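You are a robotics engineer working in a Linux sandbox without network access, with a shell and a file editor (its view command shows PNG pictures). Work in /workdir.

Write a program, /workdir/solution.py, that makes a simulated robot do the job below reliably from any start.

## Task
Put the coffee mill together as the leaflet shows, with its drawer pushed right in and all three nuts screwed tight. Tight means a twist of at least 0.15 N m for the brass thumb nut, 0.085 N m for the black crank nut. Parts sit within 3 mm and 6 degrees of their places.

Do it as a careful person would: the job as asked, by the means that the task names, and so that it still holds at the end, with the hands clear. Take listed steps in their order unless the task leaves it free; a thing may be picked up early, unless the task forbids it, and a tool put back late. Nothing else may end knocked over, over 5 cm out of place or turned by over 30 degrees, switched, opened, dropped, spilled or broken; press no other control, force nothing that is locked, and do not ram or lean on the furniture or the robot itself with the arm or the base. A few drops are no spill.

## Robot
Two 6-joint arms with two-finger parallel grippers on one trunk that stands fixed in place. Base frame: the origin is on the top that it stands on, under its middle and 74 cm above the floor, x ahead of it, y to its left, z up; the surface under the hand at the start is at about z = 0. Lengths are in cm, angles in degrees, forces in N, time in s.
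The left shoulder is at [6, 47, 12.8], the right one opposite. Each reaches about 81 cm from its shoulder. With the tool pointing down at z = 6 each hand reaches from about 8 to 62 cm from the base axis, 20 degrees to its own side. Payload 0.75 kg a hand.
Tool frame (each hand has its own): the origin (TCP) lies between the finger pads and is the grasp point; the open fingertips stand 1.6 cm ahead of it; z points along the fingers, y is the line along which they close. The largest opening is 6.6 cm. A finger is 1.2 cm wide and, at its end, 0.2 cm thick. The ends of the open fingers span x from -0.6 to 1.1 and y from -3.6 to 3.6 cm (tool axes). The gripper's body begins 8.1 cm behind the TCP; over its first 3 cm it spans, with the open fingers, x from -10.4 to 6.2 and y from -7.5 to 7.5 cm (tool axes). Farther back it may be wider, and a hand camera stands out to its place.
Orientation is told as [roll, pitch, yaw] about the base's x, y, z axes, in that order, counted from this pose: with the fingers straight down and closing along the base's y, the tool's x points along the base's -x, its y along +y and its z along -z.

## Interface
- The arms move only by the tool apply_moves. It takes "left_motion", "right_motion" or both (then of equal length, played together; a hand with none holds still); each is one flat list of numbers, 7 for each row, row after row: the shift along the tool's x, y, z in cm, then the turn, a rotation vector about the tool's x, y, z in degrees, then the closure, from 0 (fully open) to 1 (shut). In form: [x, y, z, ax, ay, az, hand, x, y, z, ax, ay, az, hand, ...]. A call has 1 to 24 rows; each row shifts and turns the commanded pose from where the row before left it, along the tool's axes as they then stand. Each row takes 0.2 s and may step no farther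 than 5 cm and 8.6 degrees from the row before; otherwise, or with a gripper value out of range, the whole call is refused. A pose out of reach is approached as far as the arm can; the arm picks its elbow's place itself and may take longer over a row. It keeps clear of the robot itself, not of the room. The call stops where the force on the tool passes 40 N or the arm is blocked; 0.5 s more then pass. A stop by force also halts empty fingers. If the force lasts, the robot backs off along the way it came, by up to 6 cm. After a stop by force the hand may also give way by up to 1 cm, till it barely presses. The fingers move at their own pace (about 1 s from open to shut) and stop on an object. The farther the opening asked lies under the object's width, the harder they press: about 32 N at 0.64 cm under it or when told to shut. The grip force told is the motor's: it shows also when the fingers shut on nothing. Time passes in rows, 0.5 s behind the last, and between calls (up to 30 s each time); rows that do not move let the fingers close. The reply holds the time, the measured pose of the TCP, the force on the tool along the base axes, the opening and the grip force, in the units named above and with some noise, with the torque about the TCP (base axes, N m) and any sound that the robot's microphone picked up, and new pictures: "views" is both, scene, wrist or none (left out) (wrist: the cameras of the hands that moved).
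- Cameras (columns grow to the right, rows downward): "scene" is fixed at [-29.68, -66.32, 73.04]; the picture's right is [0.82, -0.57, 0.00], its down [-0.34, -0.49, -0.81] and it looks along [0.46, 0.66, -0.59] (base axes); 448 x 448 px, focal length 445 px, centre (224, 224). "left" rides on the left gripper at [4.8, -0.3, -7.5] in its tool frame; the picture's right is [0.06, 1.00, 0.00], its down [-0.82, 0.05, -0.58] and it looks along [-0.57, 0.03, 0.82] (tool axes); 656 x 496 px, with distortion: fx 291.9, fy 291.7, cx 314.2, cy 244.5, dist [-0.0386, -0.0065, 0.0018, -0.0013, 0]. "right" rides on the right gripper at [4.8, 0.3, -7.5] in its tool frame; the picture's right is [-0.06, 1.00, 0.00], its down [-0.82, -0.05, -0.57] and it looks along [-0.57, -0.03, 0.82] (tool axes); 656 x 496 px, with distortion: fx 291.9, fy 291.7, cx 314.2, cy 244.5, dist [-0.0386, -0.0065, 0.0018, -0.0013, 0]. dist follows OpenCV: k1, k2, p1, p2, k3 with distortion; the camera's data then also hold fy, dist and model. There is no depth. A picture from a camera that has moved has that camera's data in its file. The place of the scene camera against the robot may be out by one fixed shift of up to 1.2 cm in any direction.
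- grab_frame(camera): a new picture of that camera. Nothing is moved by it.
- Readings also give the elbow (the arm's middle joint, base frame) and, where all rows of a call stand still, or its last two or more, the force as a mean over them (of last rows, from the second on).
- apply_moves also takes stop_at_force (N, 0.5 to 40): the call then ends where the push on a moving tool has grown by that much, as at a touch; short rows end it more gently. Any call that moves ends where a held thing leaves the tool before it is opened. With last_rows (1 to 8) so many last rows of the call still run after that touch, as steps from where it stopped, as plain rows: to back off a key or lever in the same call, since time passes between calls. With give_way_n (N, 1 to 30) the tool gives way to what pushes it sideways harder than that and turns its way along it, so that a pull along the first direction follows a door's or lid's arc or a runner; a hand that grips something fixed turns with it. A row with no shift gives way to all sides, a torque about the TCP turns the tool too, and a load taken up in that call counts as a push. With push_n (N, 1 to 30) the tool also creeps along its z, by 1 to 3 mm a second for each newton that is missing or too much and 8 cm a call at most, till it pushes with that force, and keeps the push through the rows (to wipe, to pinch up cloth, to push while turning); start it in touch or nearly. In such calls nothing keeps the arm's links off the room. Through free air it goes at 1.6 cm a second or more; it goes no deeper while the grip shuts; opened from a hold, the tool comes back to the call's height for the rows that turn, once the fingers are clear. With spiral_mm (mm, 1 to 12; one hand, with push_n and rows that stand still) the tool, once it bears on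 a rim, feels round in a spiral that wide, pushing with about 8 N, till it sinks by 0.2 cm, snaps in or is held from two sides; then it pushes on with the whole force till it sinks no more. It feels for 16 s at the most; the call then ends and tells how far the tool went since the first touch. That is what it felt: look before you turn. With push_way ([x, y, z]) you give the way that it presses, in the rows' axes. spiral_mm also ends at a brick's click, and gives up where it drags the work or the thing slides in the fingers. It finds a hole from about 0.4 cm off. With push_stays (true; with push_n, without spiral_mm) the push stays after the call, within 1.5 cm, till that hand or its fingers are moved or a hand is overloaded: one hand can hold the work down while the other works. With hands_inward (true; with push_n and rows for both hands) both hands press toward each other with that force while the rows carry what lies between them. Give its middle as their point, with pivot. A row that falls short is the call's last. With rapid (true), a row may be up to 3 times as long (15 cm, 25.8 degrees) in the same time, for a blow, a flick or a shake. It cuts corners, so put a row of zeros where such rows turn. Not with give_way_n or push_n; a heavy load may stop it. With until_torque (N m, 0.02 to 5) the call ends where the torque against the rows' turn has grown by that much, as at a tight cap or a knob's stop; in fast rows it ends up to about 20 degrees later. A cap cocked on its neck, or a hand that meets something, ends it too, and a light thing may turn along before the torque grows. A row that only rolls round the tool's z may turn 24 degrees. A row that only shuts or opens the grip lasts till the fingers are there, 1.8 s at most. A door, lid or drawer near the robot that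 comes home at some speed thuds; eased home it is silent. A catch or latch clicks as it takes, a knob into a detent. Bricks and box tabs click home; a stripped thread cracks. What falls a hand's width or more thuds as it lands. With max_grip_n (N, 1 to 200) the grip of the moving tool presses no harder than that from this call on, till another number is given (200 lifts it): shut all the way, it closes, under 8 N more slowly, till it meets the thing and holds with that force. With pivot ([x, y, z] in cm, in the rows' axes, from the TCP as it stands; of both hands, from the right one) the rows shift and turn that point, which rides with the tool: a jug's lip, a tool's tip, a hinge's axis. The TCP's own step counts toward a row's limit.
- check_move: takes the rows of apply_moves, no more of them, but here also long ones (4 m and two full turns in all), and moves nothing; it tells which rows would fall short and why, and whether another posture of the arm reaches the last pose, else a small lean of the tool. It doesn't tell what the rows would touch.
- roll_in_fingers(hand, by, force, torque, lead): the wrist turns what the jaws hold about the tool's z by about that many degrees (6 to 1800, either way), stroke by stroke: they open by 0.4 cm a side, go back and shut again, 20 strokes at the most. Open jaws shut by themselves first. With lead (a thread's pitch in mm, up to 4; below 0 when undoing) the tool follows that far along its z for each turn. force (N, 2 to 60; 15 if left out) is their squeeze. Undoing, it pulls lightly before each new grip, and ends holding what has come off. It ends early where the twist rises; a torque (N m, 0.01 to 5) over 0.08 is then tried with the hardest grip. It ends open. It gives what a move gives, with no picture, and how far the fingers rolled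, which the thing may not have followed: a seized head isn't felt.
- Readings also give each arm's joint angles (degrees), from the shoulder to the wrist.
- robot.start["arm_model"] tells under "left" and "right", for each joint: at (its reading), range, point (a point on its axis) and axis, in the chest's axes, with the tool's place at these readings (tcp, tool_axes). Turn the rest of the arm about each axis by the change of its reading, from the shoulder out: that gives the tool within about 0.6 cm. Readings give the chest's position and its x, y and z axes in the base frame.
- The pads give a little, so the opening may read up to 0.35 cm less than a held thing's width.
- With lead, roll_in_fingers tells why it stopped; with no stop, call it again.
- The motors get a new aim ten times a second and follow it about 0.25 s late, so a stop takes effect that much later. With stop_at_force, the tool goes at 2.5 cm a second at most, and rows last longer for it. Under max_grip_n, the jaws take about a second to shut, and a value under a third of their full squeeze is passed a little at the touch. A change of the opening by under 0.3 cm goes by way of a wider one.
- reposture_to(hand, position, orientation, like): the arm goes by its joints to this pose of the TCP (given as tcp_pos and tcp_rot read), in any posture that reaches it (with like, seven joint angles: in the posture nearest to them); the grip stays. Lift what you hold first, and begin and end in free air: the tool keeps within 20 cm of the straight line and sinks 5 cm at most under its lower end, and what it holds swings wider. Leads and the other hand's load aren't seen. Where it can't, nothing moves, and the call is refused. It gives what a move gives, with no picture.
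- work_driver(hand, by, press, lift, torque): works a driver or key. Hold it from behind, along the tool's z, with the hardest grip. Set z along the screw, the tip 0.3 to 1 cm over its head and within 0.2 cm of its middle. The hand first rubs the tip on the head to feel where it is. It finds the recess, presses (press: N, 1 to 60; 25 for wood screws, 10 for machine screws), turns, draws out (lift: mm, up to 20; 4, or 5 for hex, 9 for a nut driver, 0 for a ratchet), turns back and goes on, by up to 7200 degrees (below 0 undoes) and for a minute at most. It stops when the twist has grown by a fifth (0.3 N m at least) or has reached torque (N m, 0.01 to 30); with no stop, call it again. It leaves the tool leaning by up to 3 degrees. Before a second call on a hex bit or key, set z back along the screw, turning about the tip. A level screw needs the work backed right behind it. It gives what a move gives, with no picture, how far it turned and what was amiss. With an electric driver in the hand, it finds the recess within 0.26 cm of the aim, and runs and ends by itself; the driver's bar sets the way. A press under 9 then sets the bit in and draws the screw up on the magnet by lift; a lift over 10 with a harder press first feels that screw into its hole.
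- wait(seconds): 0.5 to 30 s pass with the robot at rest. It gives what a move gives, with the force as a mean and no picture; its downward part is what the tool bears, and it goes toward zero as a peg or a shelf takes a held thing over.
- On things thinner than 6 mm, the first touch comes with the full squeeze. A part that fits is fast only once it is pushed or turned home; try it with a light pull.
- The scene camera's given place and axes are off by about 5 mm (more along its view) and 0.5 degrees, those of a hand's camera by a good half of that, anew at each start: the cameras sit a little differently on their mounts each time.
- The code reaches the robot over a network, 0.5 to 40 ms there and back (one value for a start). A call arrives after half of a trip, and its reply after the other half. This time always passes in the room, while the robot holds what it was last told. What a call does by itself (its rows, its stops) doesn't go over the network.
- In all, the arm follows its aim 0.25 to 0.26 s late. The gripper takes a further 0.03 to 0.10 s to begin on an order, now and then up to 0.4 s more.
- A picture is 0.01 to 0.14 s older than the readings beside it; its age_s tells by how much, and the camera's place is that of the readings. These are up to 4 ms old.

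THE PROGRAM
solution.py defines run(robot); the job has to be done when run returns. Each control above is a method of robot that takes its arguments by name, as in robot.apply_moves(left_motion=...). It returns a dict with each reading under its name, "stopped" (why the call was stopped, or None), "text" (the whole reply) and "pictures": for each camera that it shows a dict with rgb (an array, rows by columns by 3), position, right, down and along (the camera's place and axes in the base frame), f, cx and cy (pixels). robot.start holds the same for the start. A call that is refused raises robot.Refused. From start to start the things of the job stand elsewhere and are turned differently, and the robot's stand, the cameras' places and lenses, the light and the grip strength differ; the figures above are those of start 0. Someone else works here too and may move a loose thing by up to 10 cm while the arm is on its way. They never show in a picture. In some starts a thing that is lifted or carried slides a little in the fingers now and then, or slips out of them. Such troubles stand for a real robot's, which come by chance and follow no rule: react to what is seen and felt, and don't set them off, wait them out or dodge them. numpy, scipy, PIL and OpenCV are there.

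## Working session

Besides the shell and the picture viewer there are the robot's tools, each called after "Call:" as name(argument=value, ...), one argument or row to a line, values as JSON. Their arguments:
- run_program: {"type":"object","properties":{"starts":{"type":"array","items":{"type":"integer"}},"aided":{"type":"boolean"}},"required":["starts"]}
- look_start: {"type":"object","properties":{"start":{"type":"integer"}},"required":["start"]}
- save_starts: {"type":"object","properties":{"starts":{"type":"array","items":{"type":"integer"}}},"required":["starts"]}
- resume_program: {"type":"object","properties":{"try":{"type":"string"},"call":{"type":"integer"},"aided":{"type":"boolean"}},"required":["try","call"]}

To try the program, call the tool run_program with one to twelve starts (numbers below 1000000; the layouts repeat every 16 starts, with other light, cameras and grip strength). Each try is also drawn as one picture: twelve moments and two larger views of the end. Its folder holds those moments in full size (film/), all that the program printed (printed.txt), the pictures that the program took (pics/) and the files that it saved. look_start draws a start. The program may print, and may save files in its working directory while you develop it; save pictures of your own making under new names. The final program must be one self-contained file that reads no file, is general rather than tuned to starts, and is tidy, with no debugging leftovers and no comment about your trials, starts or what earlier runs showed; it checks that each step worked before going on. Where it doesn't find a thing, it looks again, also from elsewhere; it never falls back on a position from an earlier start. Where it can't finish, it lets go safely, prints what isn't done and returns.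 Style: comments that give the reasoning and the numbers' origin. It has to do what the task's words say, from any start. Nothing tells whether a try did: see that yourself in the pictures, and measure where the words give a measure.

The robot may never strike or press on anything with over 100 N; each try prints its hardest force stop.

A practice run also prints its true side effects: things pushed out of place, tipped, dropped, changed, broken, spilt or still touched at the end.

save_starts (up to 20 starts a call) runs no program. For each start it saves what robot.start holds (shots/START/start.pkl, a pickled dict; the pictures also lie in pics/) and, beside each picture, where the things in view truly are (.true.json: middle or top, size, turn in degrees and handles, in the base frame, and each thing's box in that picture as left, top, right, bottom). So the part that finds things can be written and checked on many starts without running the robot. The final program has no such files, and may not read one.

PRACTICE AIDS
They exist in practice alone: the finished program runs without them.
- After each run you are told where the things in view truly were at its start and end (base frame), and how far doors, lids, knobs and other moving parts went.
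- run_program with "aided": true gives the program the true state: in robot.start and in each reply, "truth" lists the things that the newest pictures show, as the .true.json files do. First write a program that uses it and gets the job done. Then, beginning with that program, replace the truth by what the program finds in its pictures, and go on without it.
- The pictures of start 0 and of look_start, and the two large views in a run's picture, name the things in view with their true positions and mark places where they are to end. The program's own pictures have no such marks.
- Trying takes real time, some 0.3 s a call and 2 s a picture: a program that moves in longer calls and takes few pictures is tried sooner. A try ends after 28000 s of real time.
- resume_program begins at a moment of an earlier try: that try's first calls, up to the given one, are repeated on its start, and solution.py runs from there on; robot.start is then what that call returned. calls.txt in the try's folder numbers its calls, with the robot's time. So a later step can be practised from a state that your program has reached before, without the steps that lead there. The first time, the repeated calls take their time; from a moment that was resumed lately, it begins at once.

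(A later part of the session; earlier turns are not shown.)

Call:
run_program(
  starts=[64,65,67,69,70,72,76,78,74,66],
  aided=true,
)

```text
start 64: the program ran to its end; ended at 1003 s after 820 calls; force stops 0; side effects: none; picture: runs/033_start64/film.png
truly, at the start (base frame, cm): small grounds drawer middle [9.1, 15.6, 2.4], turned -88.0 degrees; steel burr spindle middle [1.5, 29.5, 6.6], turned -79.0 degrees; grey ring burr middle [12.3, 27.6, 1.1], turned -86.0 degrees; green iron hopper middle [27.8, 21.8, 2.0], turned -92.0 degrees; white bearing bush middle [14.3, -25.2, 1.0], turned -126.0 degrees; brass hopper cover middle [23.4, -15.8, 0.6], turned -102.0 degrees; black notched collar middle [18.8, -30.9, 0.5], turned -74.0 degrees; balanced steel crank middle [13.9, -15.5, 1.6], turned -98.0 degrees; brass thumb nut middle [8.4, -8.2, 1.3], turned -90.0 degrees; brass thumb nut middle [-2.2, -17.1, 1.3], turned -64.0 degrees; leaflet middle [41.2, -26.6, 13.3], turned -93.0 degrees; cherry mill case middle [18.5, 2.0, 5.9], turned -90.0 degrees
truly, at the end (base frame, cm): small grounds drawer middle [16.1, 0.0, 3.6], turned -90.0 degrees; green iron hopper middle [18.6, 0.0, 12.0], turned 135.0 degrees; brass hopper cover middle [18.6, 0.0, 14.6], turned -71.0 degrees; black notched collar middle [18.7, 0.0, 15.7], turned -93.0 degrees; balanced steel crank middle [18.7, -1.0, 17.6], turned -93.0 degrees; brass thumb nut middle [13.0, 5.5, 11.8], turned 12.0 degrees; brass thumb nut middle [24.2, -5.6, 11.8], turned -108.0 degrees; black crank nut middle [18.7, 0.0, 18.2], turned -79.0 degrees; leaflet middle [41.2, -26.6, 13.3], turned -93.0 degrees; beech spindle block middle [1.6, 29.7, 0.9], turned -79.0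 degrees
The mill is put together.
t 1003

start 65: the program ran to its end; ended at 994 s after 829 calls; force stops 0; side effects: none; picture: runs/033_start65/film.png
truly, at the start (base frame, cm): small grounds drawer middle [10.5, 16.7, 2.4], turned -90.0 degrees; steel burr spindle middle [1.1, 28.6, 6.6], turned -66.0 degrees; grey ring burr middle [11.0, 34.2, 1.1], turned -94.0 degrees; green iron hopper middle [23.8, 22.7, 2.0], turned -95.0 degrees; white bearing bush middle [20.2, -20.6, 1.0], turned -92.0 degrees; brass hopper cover middle [23.8, -13.1, 0.6], turned -86.0 degrees; black notched collar middle [20.5, -26.7, 0.5], turned -92.0 degrees; balanced steel crank middle [15.8, -16.8, 1.6], turned -87.0 degrees; brass thumb nut middle [9.2, -11.1, 1.3], turned -103.0 degrees; black crank nut middle [2.5, -28.1, 1.0], turned -71.0 degrees; leaflet middle [41.1, -31.1, 13.3], turned -88.0 degrees
truly, at the end (base frame, cm): small grounds drawer middle [15.7, -0.1, 3.6], turned -91.0 degrees; green iron hopper middle [18.2, -0.2, 12.0], turned 134.0 degrees; brass hopper cover middle [18.2, -0.1, 14.6], turned -58.0 degrees; black notched collar middle [18.3, -0.1, 15.7], turned -94.0 degrees; balanced steel crank middle [18.2, -1.2, 17.7], turned -92.0 degrees; brass thumb nut middle [12.7, 5.6, 11.8], turned -96.0 degrees; brass thumb nut middle [23.7, -5.8, 11.8], turned -96.0 degrees; black crank nut middle [18.2, -0.1, 18.2], turned -93.0 degrees; leaflet middle [41.1, -31.1, 13.3], turned -88.0 degrees; beech spindle block middle [1.1, 28.8, 0.9], turned -66.0 degrees
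The mill is put together.
t 994

start 67: the program ran to its end; ended at 975 s after 812 calls; force stops 0; side effects: none; picture: runs/033_start67/film.png
truly, at the start (base frame, cm): small grounds drawer middle [2.5, 19.9, 2.4], turned -91.0 degrees; steel burr spindle middle [3.5, 32.4, 6.6], turned -118.0 degrees; grey ring burr middle [13.7, 27.5, 1.1], turned -81.0 degrees; green iron hopper middle [27.1, 21.5, 2.0], turned -69.0 degrees; white bearing bush middle [14.3, -26.9, 1.0], turned -66.0 degrees; brass hopper cover middle [20.3, -15.2, 0.6], turned -97.0 degrees; black notched collar middle [20.4, -27.1, 0.5], turned -70.0 degrees; balanced steel crank middle [8.2, -14.9, 1.6], turned -86.0 degrees; brass thumb nut middle [0.3, -16.4, 1.3], turned -70.0 degrees; black crank nut middle [14.5, -31.7, 1.0], turned -100.0 degrees; leaflet middle [40.4, -25.0, 13.3], turned -87.0 degrees; beech spindle block middle [3.5, 32.4, 0.9], turned -118.0 degrees
truly, at the end (base frame, cm): small grounds drawer middle [15.4, 0.9, 3.6], turned -94.0 degrees; green iron hopper middle [17.8, 0.7, 12.0], turned 131.0 degrees; brass hopper cover middle [17.8, 0.7, 14.6], turned -71.0 degrees; black notched collar middle [17.8, 0.8, 15.7], turned -39.0 degrees; balanced steel crank middle [17.6, -0.2, 17.7], turned -99.0 degrees; brass thumb nut middle [12.7, 6.7, 11.8], turned -74.0 degrees; brass thumb nut middle [23.1, -5.3, 11.8], turned -68.0 degrees; black crank nut middle [17.8, 0.8, 18.2], turned 157.0 degrees; leaflet middle [40.4, -25.0, 13.3], turned -87.0 degrees; beech spindle block middle [3.5, 32.5, 0.9], turned -118.0 degrees
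The mill is put together.
t 975

start 69: the program ran to its end; ended at 1036 s after 821 calls; force stops 0; side effects: none; picture: runs/033_start69/film.png
truly, at the start (base frame, cm): small grounds drawer middle [13.4, 17.6, 2.4], turned -92.0 degrees; steel burr spindle middle [6.0, 34.6, 6.6], turned -58.0 degrees; grey ring burr middle [20.0, 29.2, 1.1], turned -60.0 degrees; green iron hopper middle [37.1, 13.5, 2.0], turned -57.0 degrees; white bearing bush middle [5.2, -25.1, 1.0], turned -109.0 degrees; brass hopper cover middle [19.8, -15.0, 0.6], turned -101.0 degrees; black notched collar middle [21.4, -30.6, 0.5], turned -115.0 degrees; balanced steel crank middle [9.2, -15.8, 1.6], turned -111.0 degrees; brass thumb nut middle [1.1, -8.9, 1.3], turned -82.0 degrees; brass thumb nut middle [-3.6, -15.8, 1.3], turned -87.0 degrees; leaflet middle [41.3, -21.9, 13.3], turned -87.0 degrees; beech spindle block middle [6.0, 34.6, 0.9], turned -58.0 degrees
truly, at the end (base frame, cm): small grounds drawer middle [15.9, 0.2, 3.6], turned -88.0 degrees; green iron hopper middle [18.4, 0.3, 12.0], turned -43.0 degrees; brass hopper cover middle [18.4, 0.2, 14.6], turned 25.0 degrees; black notched collar middle [18.4, 0.2, 15.7], turned -92.0 degrees; balanced steel crank middle [18.4, -0.9, 17.6], turned -92.0 degrees; brass thumb nut middle [12.6, 5.6, 11.8], turned 125.0 degrees; brass thumb nut middle [24.2, -5.2, 11.8], turned -85.0 degrees; black crank nut middle [18.4, 0.2, 18.2], turned -10.0 degrees; leaflet middle [41.3, -21.9, 13.3], turned -87.0 degrees; beech spindle block middle [6.0, 34.7, 0.9], turned -58.0 degrees
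TROUBLE collar the collar has left the fingers; The mill is put together.
t 1036

start 70: the program ran to its end; ended at 975 s after 800 calls; force stops 0; side effects: none; picture: runs/033_start70/film.png
truly, at the start (base frame, cm): small grounds drawer middle [9.3, 17.4, 2.4], turned -118.0 degrees; steel burr spindle middle [-1.0, 29.6, 6.6], turned -105.0 degrees; grey ring burr middle [14.5, 28.9, 1.1], turned -112.0 degrees; green iron hopper middle [37.7, 9.8, 2.0], turned -101.0 degrees; white bearing bush middle [7.1, -23.3, 1.0], turned -108.0 degrees; brass hopper cover middle [24.0, -16.7, 0.6], turned -96.0 degrees; black notched collar middle [23.8, -29.6, 0.5], turned -99.0 degrees; balanced steel crank middle [15.7, -17.8, 1.6], turned -93.0 degrees; brass thumb nut middle [9.0, -14.0, 1.3], turned -74.0 degrees; brass thumb nut middle [1.5, -20.2, 1.3], turned -117.0 degrees; leaflet middle [40.7, -31.7, 13.3], turned -92.0 degrees
truly, at the end (base frame, cm): small grounds drawer middle [16.1, 0.1, 3.6], turned -90.0 degrees; green iron hopper middle [18.6, 0.1, 12.0], turned 135.0 degrees; brass hopper cover middle [18.6, 0.2, 14.6], turned -68.0 degrees; black notched collar middle [18.6, 0.2, 15.7], turned -102.0 degrees; balanced steel crank middle [18.4, -0.8, 17.6], turned -102.0 degrees; brass thumb nut middle [12.9, 5.7, 11.8], turned -69.0 degrees; brass thumb nut middle [24.1, -5.5, 11.8], turned -101.0 degrees; black crank nut middle [18.6, 0.2, 18.2], turned -91.0 degrees; leaflet middle [40.7, -31.7, 13.3], turned -92.0 degrees; beech spindle block middle [-1.0, 29.7, 0.9], turned -105.0 degrees
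The mill is put together.
t 975

start 72: the program ran to its end; ended at 984 s after 821 calls; force stops 0; side effects: none; picture: runs/033_start72/film.png
truly, at the start (base frame, cm): small grounds drawer middle [16.1, 16.0, 2.4], turned -90.0 degrees; steel burr spindle middle [0.8, 21.7, 6.6], turned -63.0 degrees; grey ring burr middle [17.8, 24.5, 1.1], turned -104.0 degrees; green iron hopper middle [37.3, 10.6, 2.0], turned -91.0 degrees; white bearing bush middle [17.7, -37.2, 1.0], turned -106.0 degrees; brass hopper cover middle [24.6, -18.0, 0.6], turned -98.0 degrees; black notched collar middle [23.7, -33.0, 0.5], turned -58.0 degrees; balanced steel crank middle [13.2, -23.8, 1.6], turned -117.0 degrees; brass thumb nut middle [12.2, -13.4, 1.3], turned -71.0 degrees; brass thumb nut middle [3.1, -10.9, 1.3], turned -117.0 degrees; black crank nut middle [1.3, -31.0, 1.0], turned -59.0 degrees; leaflet middle [41.9, -26.6, 13.3], turned -90.0 degrees
truly, at the end (base frame, cm): small grounds drawer middle [15.9, -1.0, 3.6], turned -91.0 degrees; green iron hopper middle [18.5, -1.1, 12.0], turned 133.0 degrees; brass hopper cover middle [18.5, -1.1, 14.6], turned -86.0 degrees; black notched collar middle [18.4, -1.0, 15.7], turned 16.0 degrees; balanced steel crank middle [18.2, -2.0, 17.6], turned -104.0 degrees; brass thumb nut middle [23.8, -6.9, 11.8], turned -73.0 degrees; brass thumb nut middle [12.9, 4.6, 11.8], turned -89.0 degrees; black crank nut middle [18.4, -1.0, 18.2], turned 33.0 degrees; leaflet middle [41.9, -26.6, 13.3], turned -90.0 degrees; beech spindle block middle [0.9, 21.9, 0.9], turned -63.0 degrees; cherry mill case middle [18.4, -1.1, 5.9], turned -91.0 degrees
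The mill is put together.
t 984

start 76: the program ran to its end; ended at 1009 s after 850 calls; force stops 0; side effects: none; picture: runs/033_start76/film.png
truly, at the start (base frame, cm): small grounds drawer middle [13.7, 16.7, 2.4], turned -86.0 degrees; steel burr spindle middle [6.5, 32.0, 6.6], turned -81.0 degrees; grey ring burr middle [20.5, 26.5, 1.1], turned -53.0 degrees; green iron hopper middle [35.7, 16.5, 2.0], turned -119.0 degrees; white bearing bush middle [20.0, -29.7, 1.0], turned -115.0 degrees; brass hopper cover middle [22.7, -14.3, 0.6], turned -88.0 degrees; black notched collar middle [25.3, -26.7, 0.5], turned -74.0 degrees; balanced steel crank middle [11.9, -16.2, 1.6], turned -104.0 degrees; brass thumb nut middle [5.9, -13.7, 1.3], turned -79.0 degrees; brass thumb nut middle [1.0, -17.9, 1.3], turned -84.0 degrees; black crank nut middle [5.9, -24.7, 1.0], turned -84.0 degrees; leaflet middle [40.0, -16.2, 13.3], turned -92.0 degrees; cherry mill case middle [18.5, 2.0, 5.9], turned -90.0 degrees
truly, at the end (base frame, cm): small grounds drawer middle [15.9, 0.1, 3.6], turned -90.0 degrees; green iron hopper middle [18.4, 0.1, 12.0], turned 135.0 degrees; brass hopper cover middle [18.5, 0.0, 14.6], turned 33.0 degrees; black notched collar middle [18.5, 0.1, 15.7], turned 149.0 degrees; balanced steel crank middle [18.5, -0.9, 17.6], turned -91.0 degrees; brass thumb nut middle [12.8, 5.6, 11.8], turned -81.0 degrees; brass thumb nut middle [24.0, -5.6, 11.8], turned -90.0 degrees; black crank nut middle [18.5, 0.1, 18.2], turned -85.0 degrees; leaflet middle [40.0, -16.2, 13.3], turned -92.0 degrees; beech spindle block middle [6.5, 32.1, 0.9], turned -81.0 degrees
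TROUBLE hopper the hopper has left the fingers; The mill is put together.
t 1009

start 78: the program ran to its end; ended at 932 s after 767 calls; force stops 0; side effects: none; picture: runs/033_start78/film.png
truly, at the start (base frame, cm): small grounds drawer middle [8.2, 15.6, 2.4], turned -85.0 degrees; steel burr spindle middle [2.7, 26.0, 6.6], turned -84.0 degrees; grey ring burr middle [14.6, 33.4, 1.1], turned -89.0 degrees; green iron hopper middle [33.3, 14.3, 2.0], turned -98.0 degrees; white bearing bush middle [-0.3, -23.2, 1.0], turned -101.0 degrees; brass hopper cover middle [21.2, -15.9, 0.6], turned -82.0 degrees; black notched collar middle [16.7, -28.3, 0.5], turned -94.0 degrees; balanced steel crank middle [11.5, -15.9, 1.6], turned -96.0 degrees; brass thumb nut middle [-2.4, -16.9, 1.3], turned -125.0 degrees; black crank nut middle [3.7, -18.5, 1.0], turned -110.0 degrees; leaflet middle [39.4, -29.2, 13.3], turned -91.0 degrees
truly, at the end (base frame, cm): small grounds drawer middle [15.7, -0.2, 3.6], turned -91.0 degrees; green iron hopper middle [18.2, -0.3, 12.0], turned 134.0 degrees; brass hopper cover middle [18.2, -0.2, 14.6], turned -55.0 degrees; black notched collar middle [18.2, -0.2, 15.7], turned -90.0 degrees; balanced steel crank middle [18.2, -1.2, 17.7], turned -91.0 degrees; brass thumb nut middle [12.8, 5.5, 11.8], turned -85.0 degrees; brass thumb nut middle [23.7, -6.0, 11.8], turned -126.0 degrees; black crank nut middle [18.2, -0.2, 18.2], turned -101.0 degrees; leaflet middle [39.4, -29.2, 13.3], turned -91.0 degrees; beech spindle block middle [2.7, 26.1, 0.9], turned -84.0 degrees
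The mill is put together.
t 932

start 74: the program ran to its end; ended at 1033 s after 862 calls; force stops 0; side effects: none; picture: runs/033_start74/film.png
truly, at the start (base frame, cm): small grounds drawer middle [9.8, 18.4, 2.4], turned -101.0 degrees; steel burr spindle middle [0.0, 31.0, 6.6], turned -92.0 degrees; grey ring burr middle [8.6, 28.4, 1.1], turned -94.0 degrees; green iron hopper middle [24.8, 21.9, 2.0], turned -98.0 degrees; white bearing bush middle [25.3, -27.2, 1.0], turned -113.0 degrees; brass hopper cover middle [36.3, -2.5, 0.6], turned -111.0 degrees; black notched collar middle [25.1, -15.7, 0.5], turned -101.0 degrees; balanced steel crank middle [14.0, -18.2, 1.6], turned -95.0 degrees; brass thumb nut middle [1.9, -7.5, 1.3], turned -65.0 degrees; brass thumb nut middle [0.9, -16.3, 1.3], turned -61.0 degrees; black crank nut middle [9.8, -31.6, 1.0], turned -85.0 degrees; leaflet middle [40.8, -31.3, 13.3], turned -93.0 degrees; cherry mill case middle [18.5, 2.0, 5.9], turned -90.0 degrees
truly, at the end (base frame, cm): small grounds drawer middle [15.9, 0.2, 3.6], turned -93.0 degrees; green iron hopper middle [18.4, -0.1, 12.0], turned 132.0 degrees; brass hopper cover middle [18.4, -0.1, 14.6], turned -96.0 degrees; black notched collar middle [18.4, 0.0, 15.7], turned -97.0 degrees; balanced steel crank middle [18.3, -1.0, 17.7], turned -97.0 degrees; brass thumb nut middle [13.1, 5.9, 11.8], turned -87.0 degrees; brass thumb nut middle [23.7, -5.9, 11.8], turned -63.0 degrees; black crank nut middle [18.4, 0.0, 18.2], turned -149.0 degrees; leaflet middle [40.8, -31.3, 13.3], turned -93.0 degrees; beech spindle block middle [0.0, 31.2, 0.9], turned -92.0 degrees
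The mill is put together.
t 1033

start 66: the program ran to its end; ended at 1104 s after 888 calls; force stops 0; side effects: none; picture: runs/033_start66/film.png
truly, at the start (base frame, cm): small grounds drawer middle [12.5, 11.9, 2.4], turned -85.0 degrees; steel burr spindle middle [4.1, 23.8, 6.6], turned -113.0 degrees; grey ring burr middle [25.4, 14.4, 1.1], turned -57.0 degrees; green iron hopper middle [38.1, 8.9, 2.0], turned -70.0 degrees; white bearing bush middle [2.5, -23.0, 1.0], turned -126.0 degrees; brass hopper cover middle [23.8, -19.0, 0.6], turned -105.0 degrees; black notched collar middle [23.4, -31.6, 0.5], turned -65.0 degrees; balanced steel crank middle [9.7, -19.9, 1.6], turned -76.0 degrees; brass thumb nut middle [6.6, -5.8, 1.3], turned -68.0 degrees; brass thumb nut middle [-2.9, -23.2, 1.3], turned -85.0 degrees; black crank nut middle [4.9, -29.9, 1.0], turned -62.0 degrees; leaflet middle [41.1, -27.5, 13.3], turned -91.0 degrees; cherry mill case middle [18.5, -3.0, 5.9], turned -90.0 degrees
truly, at the end (base frame, cm): small grounds drawer middle [15.2, -1.0, 3.6], turned -93.0 degrees; green iron hopper middle [17.8, -1.1, 12.0], turned 132.0 degrees; brass hopper cover middle [17.8, -1.1, 14.6], turned -92.0 degrees; black notched collar middle [17.8, -1.0, 15.7], turned -37.0 degrees; balanced steel crank middle [17.7, -2.1, 17.6], turned -97.0 degrees; brass thumb nut middle [12.4, 4.6, 11.8], turned -69.0 degrees; brass thumb nut middle [23.0, -7.1, 11.8], turned -133.0 degrees; black crank nut middle [17.8, -1.0, 18.2], turned 168.0 degrees; leaflet middle [41.1, -27.5, 13.3], turned -91.0 degrees; beech spindle block middle [4.2, 24.0, 0.9], turned -113.0 degrees; cherry mill case middle [17.7, -1.2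, 5.9], turned -93.0 degrees
The mill is put together.
t 1104
```

```bash
cd /workdir; for s in 64 65 67 69 70 72 76 78 74 66; do (grep TWIST runs/033_start$s/trace.txt | tail -1; grep -E "UNWEDGED|SETTLED" runs/033_start$s/trace.txt) | sed 's/TRUE \[[^]]*\]//g; s/ t[0-9]* z[0-9.]*//g; s/\[[^]]*\]//g; s/  */ /g' | paste - - -; done; for s in 70 72; do grep TWIST runs/033_start$s/trace.txt | tail -12 | sed 's/TRUE \[[^]]*\]//g; s/ t[0-9]* z/ z/g' | cut -c1-110; done
```

```text
 TWIST 145.135 0.145 y-106 y5 y-96 	 UNWEDGED y29 y-101 y-88 y-82	 SETTLED y32 y-93 y-93 y-79
 TWIST 159.041 0.161 y-120 y62 y-100 	 UNWEDGED y85 y-95 y-91 y-96	 SETTLED y88 y-95 y-93 y-93
 TWIST 127.331 0.148 y131 y179 y-101 	 UNWEDGED y-158 y-50 y-92 y155	 SETTLED y-155 y-39 y-99 y157
 TWIST 140.177 0.169 y-37 y-176 y-98 	 UNWEDGED y-152 y-93 y-90 y-13	 SETTLED y-149 y-92 y-92 y-10
 TWIST 157.931 0.172 y-117 y-4 y-104 	 UNWEDGED y19 y-110 y-95 y-94	 SETTLED y22 y-102 y-102 y-91
 TWIST 137.891 0.181 y7 y-66 y-104 	 UNWEDGED y-42 y20 y-93 y31	 SETTLED y-40 y16 y-104 y33
 TWIST 142.404 0.119 y-112 y-114 y-96 	 UNWEDGED y-90 y145 y-89 y-88	 SETTLED y-87 y149 y-91 y-85
 TWIST 131.546 0.134 y-127 y-54 y-97 	 UNWEDGED y-30 y-99 y-89 y-103	 SETTLED y-27 y-90 y-91 y-101
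 TWIST 148.678 0.144 y-175 y180 y-101 	 UNWEDGED y-157 y-104 y-92 y-151	 SETTLED y-155 y-97 y-97 y-149
 TWIST 125.181 0.139 y141 y-119 y-100 	 UNWEDGED y-95 y-44 y-92 y165	 SETTLED y-92 y-37 y-97 y168
[514 634]   TWIST 166.034 0.260  y-100 z10.5  y29 z6.3  y-93 z0.0 []
[515 635]   TWIST 168.561 0.259  y-101 z10.5  y29 z6.3  y-93 z0.0 []
[758 908]   TWIST 162.017 0.024  y90 z17.5  y10 z6.4  y-96 z16.1 []
[759 909]   TWIST 164.121 0.078  y88 z17.5  y10 z6.4  y-96 z16.1 []
[760 910]   TWIST 166.931 0.024  y85 z17.5  y10 z6.4  y-96 z16.1 []
[761 911]   TWIST 169.334 0.033  y83 z17.5  y10 z6.4  y-96 z16.1 []
[775 946]   TWIST 145.960 0.076  y-105 z17.2  y6 z6.3  y-100 z16.0 []
[776 947]   TWIST 148.101 0.070  y-108 z17.2  y4 z6.3  y-101 z16.0 []
[777 948]   TWIST 150.413 0.117  y-110 z17.2  y2 z6.3  y-102 z16.0 []
[778 949]   TWIST 152.820 0.125  y-112 z17.2  y0 z6.3  y-103 z16.0 []
[779 950]   TWIST 155.322 0.163  y-115 z17.2  y-2 z6.3  y-104 z16.0 []
[780 951]   TWIST 157.931 0.172  y-117 z17.2  y-4 z6.3  y-104 z16.0 []
[537 633]   TWIST 143.290 0.135  y-64 z10.5  y-28 z6.3  y-117 z0.0 []
[538 634]   TWIST 145.907 0.120  y-66 z10.5  y-28 z6.3  y-117 z0.0 []
[539 635]   TWIST 148.375 0.212  y-69 z10.5  y-28 z6.3  y-117 z0.0 []
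[540 636]   TWIST 150.690 0.221  y-71 z10.5  y-28 z6.3  y-117 z0.0 []
[541 637]   TWIST 152.879 0.224  y-72 z10.5  y-28 z6.3  y-117 z0.0 []
[542 638]   TWIST 155.468 0.263  y-73 z10.5  y-28 z6.3  y-117 z0.0 []
[798 955]   TWIST 125.524 0.094  y19 z17.4  y-56 z6.5  y-101 z16.2 []
[799 956]   TWIST 128.224 0.109  y16 z17.4  y-58 z6.5  y-103 z16.2 []
[800 957]   TWIST 130.438 0.051  y14 z17.4  y-60 z6.5  y-103 z16.2 []
[801 958]   TWIST 132.640 0.101  y12 z17.3  y-62 z6.5  y-103 z16.1 []
[802 959]   TWIST 135.219 0.172  y9 z17.4  y-63 z6.5  y-103 z16.2 []
[803 960]   TWIST 137.891 0.181  y7 z17.3  y-66 z6.5  y-104 z16.1 []
```

```bash
cd /workdir; cat dev/final.sh; wc -l src/*; ls
```

```text
#!/bin/sh
cd /workdir; cat src/[a-z]_*.py | grep -vE '^\s*say\(|self\._nut = ' > solution.py; echo >> solution.py
python - <<'P'
s=open('/workdir/solution.py').read().rstrip()+'\n'; open('/workdir/solution.py','w').write(s)
assert 'say(' not in s and '_true' not in s and '._nut' not in s
import runpy; runpy.run_path('/workdir/solution.py'); print('final built',s.count('\n'),'lines; longest',max(map(len,s.splitlines())))
P
   217 src/a_geo.py
   155 src/b_vis.py
   393 src/c_arm.py
   101 src/d_parts.py
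   236 src/e_find.py
   119 src/f_cell.py
   217 src/g_hand.py
   556 src/h_mill.py
  1994 total
__pycache__
dev
pics
runs
shots
solution.py
src
start0
tmp
```

```bash
cd /workdir; sh dev/final.sh; sed -n 1,480p solution.py
```

```text
final built 1983 lines; longest 127
"""Put the coffee mill together with two soft arms and their hand cameras.

The arms' readings are some degrees and millimetres off, and the parts fit to within a millimetre.
So every part is placed by sight: the outlines of the mill and of the held part are fitted in one and
the same picture, which gives the one's place against the other whatever the arm's errors are.

Units are cm, degrees and N.  A pose is a 4 x 4 matrix.
"""
import itertools
from collections import namedtuple

import cv2
import numpy as np
from scipy.spatial import cKDTree


# ------------------------------------------------------------------------------------------ geometry

inv = np.linalg.inv
norm = np.linalg.norm


def unit(v):
    v = np.asarray(v, float)
    return v / (norm(v, axis=-1, keepdims=True) + 1e-12)


def rot(vector):
    return cv2.Rodrigues(np.radians(np.asarray(vector, float)))[0]


def rotvec(pose):
    sine = (pose[[2, 0, 1], [1, 2, 0]] - pose[[1, 2, 0], [2, 0, 1]]) / 2
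    if norm(sine) < 1e-3 and pose[0, 0] + pose[1, 1] + pose[2, 2] > 2:  # OpenCV rounds tiny turns to none
        return np.degrees(sine)
    return np.degrees(cv2.Rodrigues(pose[:3, :3])[0].ravel())


def frame(point=(0, 0, 0), turn=(0, 0, 0)):
    """A pose from a point and a rotation matrix or rotation vector."""
    pose = np.eye(4)
    pose[:3, 3] = point
    pose[:3, :3] = turn if np.ndim(turn) == 2 else rot(turn)
    return pose


def twist(six):
    return frame(six[:3], six[3:6])


def flat(x, y, yaw=0.0, z=0.0):
    return frame((x, y, z), (0, 0, yaw))


def raised(pose, height):
    return frame((0, 0, height)) @ pose


def apply(pose, points):
    return np.asarray(points) @ pose[:3, :3].T + pose[:3, 3]


def gap(goal, pose):
    """Shift and turn that lead from pose to goal, along the axes that both are given in."""
    return np.concatenate([goal[:3, 3] - pose[:3, 3], rotvec(goal[:3, :3] @ pose[:3, :3].T)])


def between(start, end, share):
    step = gap(end, start) * share
    return frame(start[:3, 3] + step[:3], rot(step[3:]) @ start[:3, :3])


def bearing(start, end):
    return np.degrees(np.arctan2(end[1] - start[1], end[0] - start[0]))


def yaw_of(pose):
    return np.degrees(np.arctan2(pose[1, 0] - pose[0, 1], pose[0, 0] + pose[1, 1]))


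def tilt_of(pose):
    return np.degrees(np.arccos(np.clip(pose[2, 2], -1, 1)))


def wrap(angle, period=360):
    return (angle + period / 2) % period - period / 2


UP = np.array([0.0, 0, 1])
FINGERS_DOWN = np.diag([-1.0, 1, -1])


def hand_pose(point, yaw, lean=0.0):
    """The tool at a point, fingers down.  A lean below 0 points them away from the camera's side."""
    return frame(point, rot((0, 0, yaw)) @ rot((0, lean, 0)) @ FINGERS_DOWN)


# -------------------------------------------------------------------------------------------- shapes
# A solid is a loft: a stack of loops with equally many points, running up its outside.

def loop(radius, z, centre=(0, 0), n=36):
    angle = np.arange(n) * 2 * np.pi / n
    return np.column_stack([centre[0] + radius * np.cos(angle), centre[1] + radius * np.sin(angle),
                            np.full(n, float(z))])


def hexagon(across, z, n=36):
    """With a flat facing the x axis."""
    return loop(across / 2 / np.cos(np.radians(wrap(np.arange(n) * 360 / n, 60))), z, n=n)


def notched(radius, depth, z):
    """With twelve notches, one of them on the x axis."""
    return loop(radius - depth * (np.arange(36) % 3 == 0), z)


def square(half, corner, z, n=36):
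    angle = np.radians(np.arange(4)[:, None] * 90 + np.linspace(0, 90, n // 4)).ravel()
    signs = np.repeat([[1, 1], [-1, 1], [-1, -1], [1, -1]], n // 4, axis=0)
    rim = signs * (half - corner) + corner * np.column_stack([np.cos(angle), np.sin(angle)])
    return np.column_stack([rim, np.full(n, float(z))])


def rect(x0, x1, y0, y1, z):
    return np.array([[x1, y1, z], [x0, y1, z], [x0, y0, z], [x1, y0, z]], float)


def capped(*loops):
    return np.array([loops[0] * 0 + loops[0].mean(0), *loops, loops[-1] * 0 + loops[-1].mean(0)])


def ring(*loops):
    return np.array([*loops, loops[0]])


def turned(profile, centre=(0, 0), n=36):
    return [loop(radius, z, centre, n) for radius, z in profile]


def box(x0, x1, y0, y1, z0, z1):
    return capped(rect(x0, x1, y0, y1, z0), rect(x0, x1, y0, y1, z1))


def along_x(loft):
    """Lays a loft's z along -x, so that its x points up."""
    return loft @ rot((0, -90, 0)).T


class Shape:
    """Solids as triangles, as samples along their edges (for outlines) and as a cloud (for clearance)."""

    def __init__(self, *lofts, pitch=0.1):
        self.corners = corners = np.concatenate([loft.reshape(-1, 3) for loft in lofts])
        triangles, edges, first = [], [], 0
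        for loft in lofts:
            rows, n = loft.shape[:2]
            here = first + np.arange(rows * n).reshape(rows, n)
            first += rows * n
            beside = np.roll(here, -1, 1)
            a, b, c, d = here[:-1], beside[:-1], beside[1:], here[1:]
            faces = unit(np.cross(corners[c] - corners[a], corners[d] - corners[b]))
            triangles += [np.stack(t, -1).reshape(-1, 3) for t in ((a, b, c), (a, c, d))]
            for ends, other in ((b, np.roll(faces, 1, 0)), (d, np.roll(faces, 1, 1))):
                edges.append((a.ravel(), ends.ravel(), other.reshape(-1, 3), faces.reshape(-1, 3)))
        triangles = np.concatenate(triangles)
        a, b, c = np.moveaxis(corners[triangles], 1, 0)
        area = norm(np.cross(b - a, c - a), axis=1) / 2
        self.triangles = triangles[area > 1e-7]

        # A Kronecker sequence spreads the cloud evenly over the surface: about one point per 0.3 cm^2.
        k = np.arange(np.clip(int(area.sum() / 0.3), 200, 3500)) + 0.5
        face = np.searchsorted(np.cumsum(area), k / len(k) * area.sum())
        u, v = np.sqrt(k * 0.7549 % 1)[:, None], (k * 0.5698 % 1)[:, None]
        self.cloud = a[face] * (1 - u) + b[face] * u * (1 - v) + c[face] * u * v
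        self.bounds = np.array([corners.min(0), corners.max(0)])

        start, end, side1, side2 = (np.concatenate(column) for column in zip(*edges))
        length, bend = norm(corners[start] - corners[end], axis=1), (side1 * side2).sum(1)
        count = np.where((length > 1e-5) & (bend < 0.9999), np.maximum(1, np.round(length / pitch)), 0).astype(int)
        edge = np.repeat(np.arange(len(count)), count)
        share = (np.arange(len(edge)) - np.repeat(np.cumsum(count) - count, count) + 0.5) / count[edge]
        self.points = corners[start[edge]] * (1 - share[:, None]) + corners[end[edge]] * share[:, None]
        self.tangents = unit(corners[end[edge]] - corners[start[edge]])
        self.sides = side1[edge], side2[edge]
        self.outward = unit(side1[edge] + side2[edge])
        self.sharp = bend[edge] < np.cos(np.radians(28))  # gentler bends are the facets of a round

    def outline(self, pose, others=()):
        """The edge samples that a camera sees (pose: in its axes), and which of them end a face's view."""
        to_eye = inv(pose)[:3, 3] - self.points
        faces1, faces2 = ((side * to_eye).sum(1) > 0 for side in self.sides)
        index = np.flatnonzero((faces1 != faces2) | (self.sharp & faces1 & faces2))
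        lifted = apply(pose, self.points[index] + 0.015 * self.outward[index])
        seen = lifted[:, 2] > 1
        for shape, where in (*others, (self, pose)):
            seen[seen] = ~shape.hides(where, lifted[seen])
        return index[seen], (faces1 != faces2)[index[seen]]

    def hides(self, pose, points):
        """Which of these points lie behind the shape; both are given in a camera's axes."""
        corners, hidden = apply(pose, self.corners), np.zeros(len(points), bool)
        # Only points within the shape's bounds in the picture need the test against each triangle.
        rays, span = (p[:, :2] / np.maximum(p[:, 2:], 1e-3) for p in (points, corners))
        near = np.flatnonzero(((rays > span.min(0)) & (rays < span.max(0))).all(1) & (points[:, 2] > corners[:, 2].min()))
        if len(near):
            a, b, c = np.moveaxis(corners[self.triangles], 1, 0)
            normal = np.cross(b - a, c - a)
            depth = (normal * a).sum(1)
            front = depth < 0
            points = points[near].astype(np.float32)
            covered = points @ normal[front].T.astype(np.float32) < depth[front].astype(np.float32)
            for p, q in ((a, b), (b, c), (c, a)):
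                covered &= points @ np.cross(p[front], q[front]).T.astype(np.float32) <= 0
            hidden[near] = covered.any(1)
        return hidden


# ------------------------------------------------------------------------------------------ pictures

class View:
    """A hand camera's picture.  pose is the camera's best known place; fingers is what they hide."""

    def __init__(self, picture):
        self.rgb = picture["rgb"]
        self.height, self.width = self.rgb.shape[:2]
        self.focal = float(picture["f"]), float(picture["fy"])
        self.centre = float(picture["cx"]), float(picture["cy"])
        self.lens = [float(k) for k in picture["dist"]]
        left, _, right = np.linalg.svd(np.column_stack([picture[axis] for axis in ("right", "down", "along")]))
        self.told = self.pose = frame(picture["position"], left @ right)
        self.smooth = cv2.GaussianBlur(self.rgb.astype(np.float32), (0, 0), 0.7)
        self.fingers = ()

    def pixels(self, points):
        """Where points, given in the camera's axes, show."""
        depth = np.maximum(points[..., 2], 0.3)
        x, y = points[..., 0] / depth, points[..., 1] / depth
        r2 = np.minimum(x * x + y * y, 2.6)  # past the picture's corner the lens formula folds back
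        k1, k2, p1, p2 = self.lens[:4]
        gain = 1 + k1 * r2 + k2 * r2 * r2
        bent = [x * gain + 2 * p1 * x * y + p2 * (r2 + 2 * x * x), y * gain + 2 * p2 * x * y + p1 * (r2 + 2 * y * y)]
        return np.stack([bent[k] * self.focal[k] + self.centre[k] for k in (0, 1)], -1)

    def within(self, pixels, margin=3):
        u, v = pixels[..., 0], pixels[..., 1]
        return (u > margin) & (u < self.width - 1 - margin) & (v > margin) & (v < self.height - 1 - margin)

    def sample(self, pixels, image=None):
        pixels = pixels.astype(np.float32)
        return cv2.remap(self.smooth if image is None else image, pixels[..., 0], pixels[..., 1], cv2.INTER_LINEAR,
                         borderMode=cv2.BORDER_REPLICATE)

    def cover(self, shape, pose):
        """The pixels that a shape covers (pose: in the camera's axes)."""
        mask = np.zeros((self.height, self.width), np.uint8)
        points = apply(pose, shape.corners)
        ahead = (points[shape.triangles, 2] > 0.3).all(1)
        for triangle in np.round(self.pixels(points)[shape.triangles[ahead]]).astype(np.int32):
            cv2.fillConvexPoly(mask, triangle, 1)
        return mask


# How well a step from one colour (inside) to another (outside) suits an edge.  Logarithms make that
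# independent of the light; the 12 keeps the grain of dark pixels from counting.

def any_step(inside, outside):
    return norm(np.log((inside + 12) / (outside + 12)), axis=-1)


def dark_inside(inside, outside):
    return np.log((outside + 12) / (inside + 12)).mean(-1)


def wood_inside(inside, outside):
    step = np.log((inside + 12) / (outside + 12))
    return 2 * np.maximum(step[..., 0] - step[..., 1], 0) + 0.3 * norm(step, axis=-1)


class Outline:
    """A shape's edges against those of a picture.  pose(x) is its place in the camera's axes."""

    def __init__(self, view, shape, pose, others=(), step=any_step, keep=None):
        self.view, self.shape, self.pose, self.step, self.keep = view, shape, pose, step, keep
        self.others, self.drawn = (*view.fingers, *others), None

    def search(self, x, reach):
        """Notes the four strongest edges of the picture within reach pixels across each sample."""
        shape, view, pose = self.shape, self.view, self.pose(x)
        if self.drawn is None or norm(gap(pose, self.drawn) / [1, 1, 1, 10, 10, 10]) > 0.1:
            self.drawn, self.visible = pose, shape.outline(pose, self.others)
        index, rim = self.visible
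        at, ahead, out = (view.pixels(apply(pose, shape.points[index] + 0.01 * way))
                          for way in (0, shape.tangents[index], shape.outward[index]))
        along = unit(ahead - at)
        across = along[:, ::-1] * [1, -1]
        across *= np.where(((out - at) * across).sum(1) < 0, -1, 1)[:, None]
        wanted = np.flatnonzero(view.within(at) & (self.keep(shape.points[index]) if self.keep else True))
        cells = np.round(at[wanted] / 2.5) @ [1, 4096]  # closer samples would only repeat the same pixels
        wanted = wanted[np.unique(cells, return_index=True)[1]]
        self.index, self.at, self.across, along, rim = (a[wanted] for a in (index, at, across, along, rim))
        self.offsets = self.strengths = np.zeros((0, 4))
        if not len(wanted):
            return
        steps = np.arange(-reach - 3, reach + 3.1)
        lines = self.at[:, None] + steps[:, None] * self.across[:, None]
        colour = sum(view.sample(lines + side * along[:, None]) for side in (-1.5, 0, 1.5)) / 3
        slope = norm(colour[:, 2:] - colour[:, :-2], axis=-1)
        before, peak, after = slope[:, :-2], slope[:, 1:-1], slope[:, 2:]
        inside, outside = colour[:, :-4], colour[:, 4:]
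        strength = np.where(rim[:, None], self.step(inside, outside), any_step(inside, outside))
        is_edge = (peak > before) & (peak >= after) & (peak > 4) & view.within(lines[:, 2:-2], 2)
        strength = np.maximum(strength - 0.06, 0) * is_edge  # wood grain and noise stay under 6 %
        offset = steps[2:-2] + is_edge * 0.5 * (before - after) / np.minimum(before - 2 * peak + after, -1e-6)
        best = np.argsort(-strength, axis=1)[:, :4]
        self.offsets = np.take_along_axis(offset, best, 1)
        self.strengths = np.take_along_axis(strength / (strength + 0.25), best, 1)

    def shift(self, x):
        """How far, in pixels across the edge, each sample has gone since the search."""
        return ((self.view.pixels(apply(self.pose(x), self.shape.points[self.index])) - self.at) * self.across).sum(1)

    def hits(self, x, within=1.2):
        return ((np.abs(self.offsets - self.shift(x)[:, None]) < within) & (self.strengths > 0.1)).any(1)

    def match(self, x):
        """How much edge lies right on the outline, per sample; finer than a count of hits."""
        self.search(x, 3)
        return (self.strengths * np.exp(-2 * self.offsets ** 2)).max(1).sum() / (len(self.index) + 5)


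class Fit:
    """Lays outlines on their pictures' edges, starting from x, with a prior of 0 and spread sigma.

    Each round pulls the samples toward the edges within its blur (pixels).  score is the share of
    the samples that end on an edge, count their number, and cov the covariance of x.
    """

    def __init__(self, outlines, x, sigma, blurs):
        x, prior = np.array(x, float), 1 / np.square(np.array(sigma, float))
        for blur in blurs:
            for outline in outlines:
                outline.search(x, int(2.5 * blur + 2))
            slopes = np.column_stack([np.concatenate([o.shift(x + nudge) for o in outlines]) / 1e-3
                                      for nudge in 1e-3 * np.eye(len(x))])
            offsets = np.concatenate([o.offsets for o in outlines])
            strengths = np.concatenate([o.strengths for o in outlines])
            step = np.zeros(len(x))
            for width in blur * np.linspace(1, 0.65, 8):
                pull = strengths * np.exp(-0.5 * ((offsets - (slopes @ step)[:, None]) / width) ** 2)
                total = pull.sum(1)
                aim = (pull * offsets).sum(1) / (total + 1e-9)
                weight = total / (total + 0.25) / (4 * width ** 2)  # neighbours err alike: four count as one
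                normal = (slopes * weight[:, None]).T @ slopes + np.diag(prior)
                step = np.linalg.solve(normal, slopes.T @ (weight * aim) - prior * x)
            x += step
        hits = np.concatenate([o.hits(x) for o in outlines])
        self.outlines, self.x, self.cov = outlines, x, inv(normal)
        self.count, self.score = len(hits), hits.sum() / (len(hits) + 5)


def best_fit(make_outlines, starts, sigma, blurs, enough=1.0):
    """The best of the fits from several starting points."""
    best = None
    for start in starts:
        fit = Fit(make_outlines(), start, sigma, blurs)
        if best is None or fit.score > best.score:
            best = fit
        if best.score >= enough:
            break
    return best


# ------------------------------------------------------------------------------------------ the arms

OPEN = 6.6  # the largest opening
FINGERTIP = 1.58  # ahead of the TCP


class FingerEdges:
    """The edges of the open fingers that the hand's own camera sees, as measured in its pictures."""

    def __init__(self, width):
        lines = np.array([[(0.8, 0, 1.576), (-0.02, 0, 1.576), (0, -1, 0)],  # from, to, outward
                          [(0.882, 0.21, 1.5), (1.767, 2.224, -3), (1, 0, 0)],
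                          [(-0.196, 0.018, 1.394), (-2.341, 0.618, -4.5), (-1, -1, 0)],
                          [(0.93, 0.76, -4.31), (0.779, 0.637, -3.416), (-1, 0, 0)]])
        lines[:, :2, 1] += width / 2
        start, end, self.outward = np.repeat(np.concatenate([lines, lines * [1, -1, 1]]), 24, axis=0).swapaxes(0, 1)
        self.points = start + (end - start) * np.tile((np.arange(24) + 0.5) / 24, 8)[:, None]
        self.tangents = unit(end - start)

    def outline(self, pose, others=()):
        return np.arange(len(self.points)), np.ones(len(self.points), bool)


def finger_solids(width):
    """Both fingers, slightly too thick, for what they hide from the camera."""
    blade = capped(rect(-3.16, 2.46, 0.74, 3.36, -6.5), rect(-0.19, 0.96, -0.06, 0.24, 1.64))
    bulge = np.array([(1.85, -3.7), (2.3, -4), (2.75, -4.6), (2.85, -5.3), (2.6, -6), (3.2, -7.2), (0, -7.2), (0, -3.7)])
    root = capped(*(np.insert(bulge, 1, y, axis=1) for y in (0.55, 2.6)))
    one = [loft + [0, width / 2, 0] for loft in (blade, root)]
    return Shape(*one, *((loft * [1, -1, 1])[:, ::-1] for loft in one), pitch=9)


def hand_boxes(width):
    """Boxes (low corner, high corner) round the hand in tool axes, measured in the other hand's pictures."""
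    y = width / 2
    finger = np.array([[(-0.45, y, 0.8), (1.05, y + 0.55, 1.6)], [(-0.75, y, 0), (1.2, y + 0.9, 0.8)],
                       [(-1.6, y + 0.15, -2.3), (1.65, y + 1.8, 0)], [(-2.9, y + 0.4, -8.1), (2.9, y + 2.7, -2.3)]])
    body = np.array([[(-2.4, -7.5, -10.5), (2.4, 7.5, -8.1)],  # the rail
                     [(-3.5, -3, -11), (6.2, 3, -8.1)],  # the links that drive the fingers
                     [(3.3, -2.1, -8.1), (6.2, 2.1, -6.9)],  # the camera
                     [(-10.6, -2.4, -14.5), (-3, 2.4, -9.6)],  # the housing that stands out
                     [(-3.3, -3.3, -23.5), (3.3, 3.3, -10.5)]])  # the wrist
    return np.concatenate([finger, np.sort(finger * [1, -1, 1], axis=1), body])


def box_distance(boxes, points):
    """The least distance from the boxes to the points; below 0 where a point is inside."""
    if not len(points):
        return 99.0
    beyond = np.abs(points[:, None] - boxes.mean(1)) - (boxes[:, 1] - boxes[:, 0]) / 2
    return float((norm(np.maximum(beyond, 0), axis=-1) + np.minimum(beyond.max(-1), 0)).min())


def lowest(boxes, pose):
    """The height of the boxes' lowest corner."""
    return (boxes * pose[2, :3]).min(1).sum(1).min() + pose[2, 3]


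def distance_to(cloud, boxes, pose, enough):
    """The least distance from boxes to a cloud (a k-d tree), but no more than enough."""
    middles, radii = apply(pose, boxes.mean(1)), norm(boxes[:, 1] - boxes[:, 0], axis=1) / 2
    back = inv(pose)
    for k in np.flatnonzero(cloud.query(middles, distance_upper_bound=radii.max() + enough)[0] < radii + enough):
        near = cloud.data[cloud.query_ball_point(middles[k], radii[k] + max(enough, 0))]
        enough = min(enough, box_distance(boxes[k:k + 1], apply(back, near)))
    return enough


class Trouble(Exception):
    """A step did not work; it may be worth another try."""


class Arm:
    """One arm.  Its methods take and give true poses: its readings, corrected by `errors`."""

    JOINTS = [0, 1, 3, 4, 5, 6]  # of the seven readings, the third is no joint

    def __init__(self, robot, name):
        self.robot, self.name, start = robot, name, robot.start
        model, chest = start["arm_model"][name], np.array(start["chest position"])
        self.zero, self.limits, self.hinges, axes = (np.array(model[key], float)[self.JOINTS]
                                                     for key in ("at", "range", "point", "axis"))
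        self.hinges, self.axes = self.hinges + chest, unit(axes)
        self.spins = np.zeros((6, 4, 4))  # each joint's turn is the exponential of this matrix times its angle
        self.spins[:, :3, :3] = np.cross(np.eye(3), self.axes[:, None])
        self.spins[:, :3, 3] = np.cross(self.hinges, self.axes)
        left, _, right = np.linalg.svd(np.transpose(model["tool_axes"]))
        self.zero_tool = frame(model["tcp"] + chest, left @ right)
        self.side = np.sign(self.hinges[0, 1])
        self.errors = np.zeros(9)  # what to add to the six joint readings, and a shift of the whole arm
        self.lead = np.zeros(6)  # how far each joint's aim lies ahead of the joint
        self.closure = 0.0
        self.held = self.grasp = None  # the part in the hand, and its pose in tool axes
        self.read(start)

        # The camera sits some millimetres off its told place.  The open fingers show by how much.
        view = View(start["pictures"][name])
        self.told_mount = inv(self.reading) @ view.told

        def mount(x):
            return frame(x[:3]) @ self.told_mount @ frame(turn=x[3:])

        edges = FingerEdges(self.width)
        fit = best_fit(lambda: [Outline(view, edges, lambda x: inv(mount(x)), step=dark_inside)],
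                       0.4 * np.vstack([np.zeros(6), np.eye(6)[:2], -np.eye(6)[:2]]), [0.3] * 3 + [0.2] * 3,
                       (14, 8, 5, 3, 2, 1, 0.7), enough=0.85)
        self.mount, self.mount_score = mount(fit.x), fit.score
```

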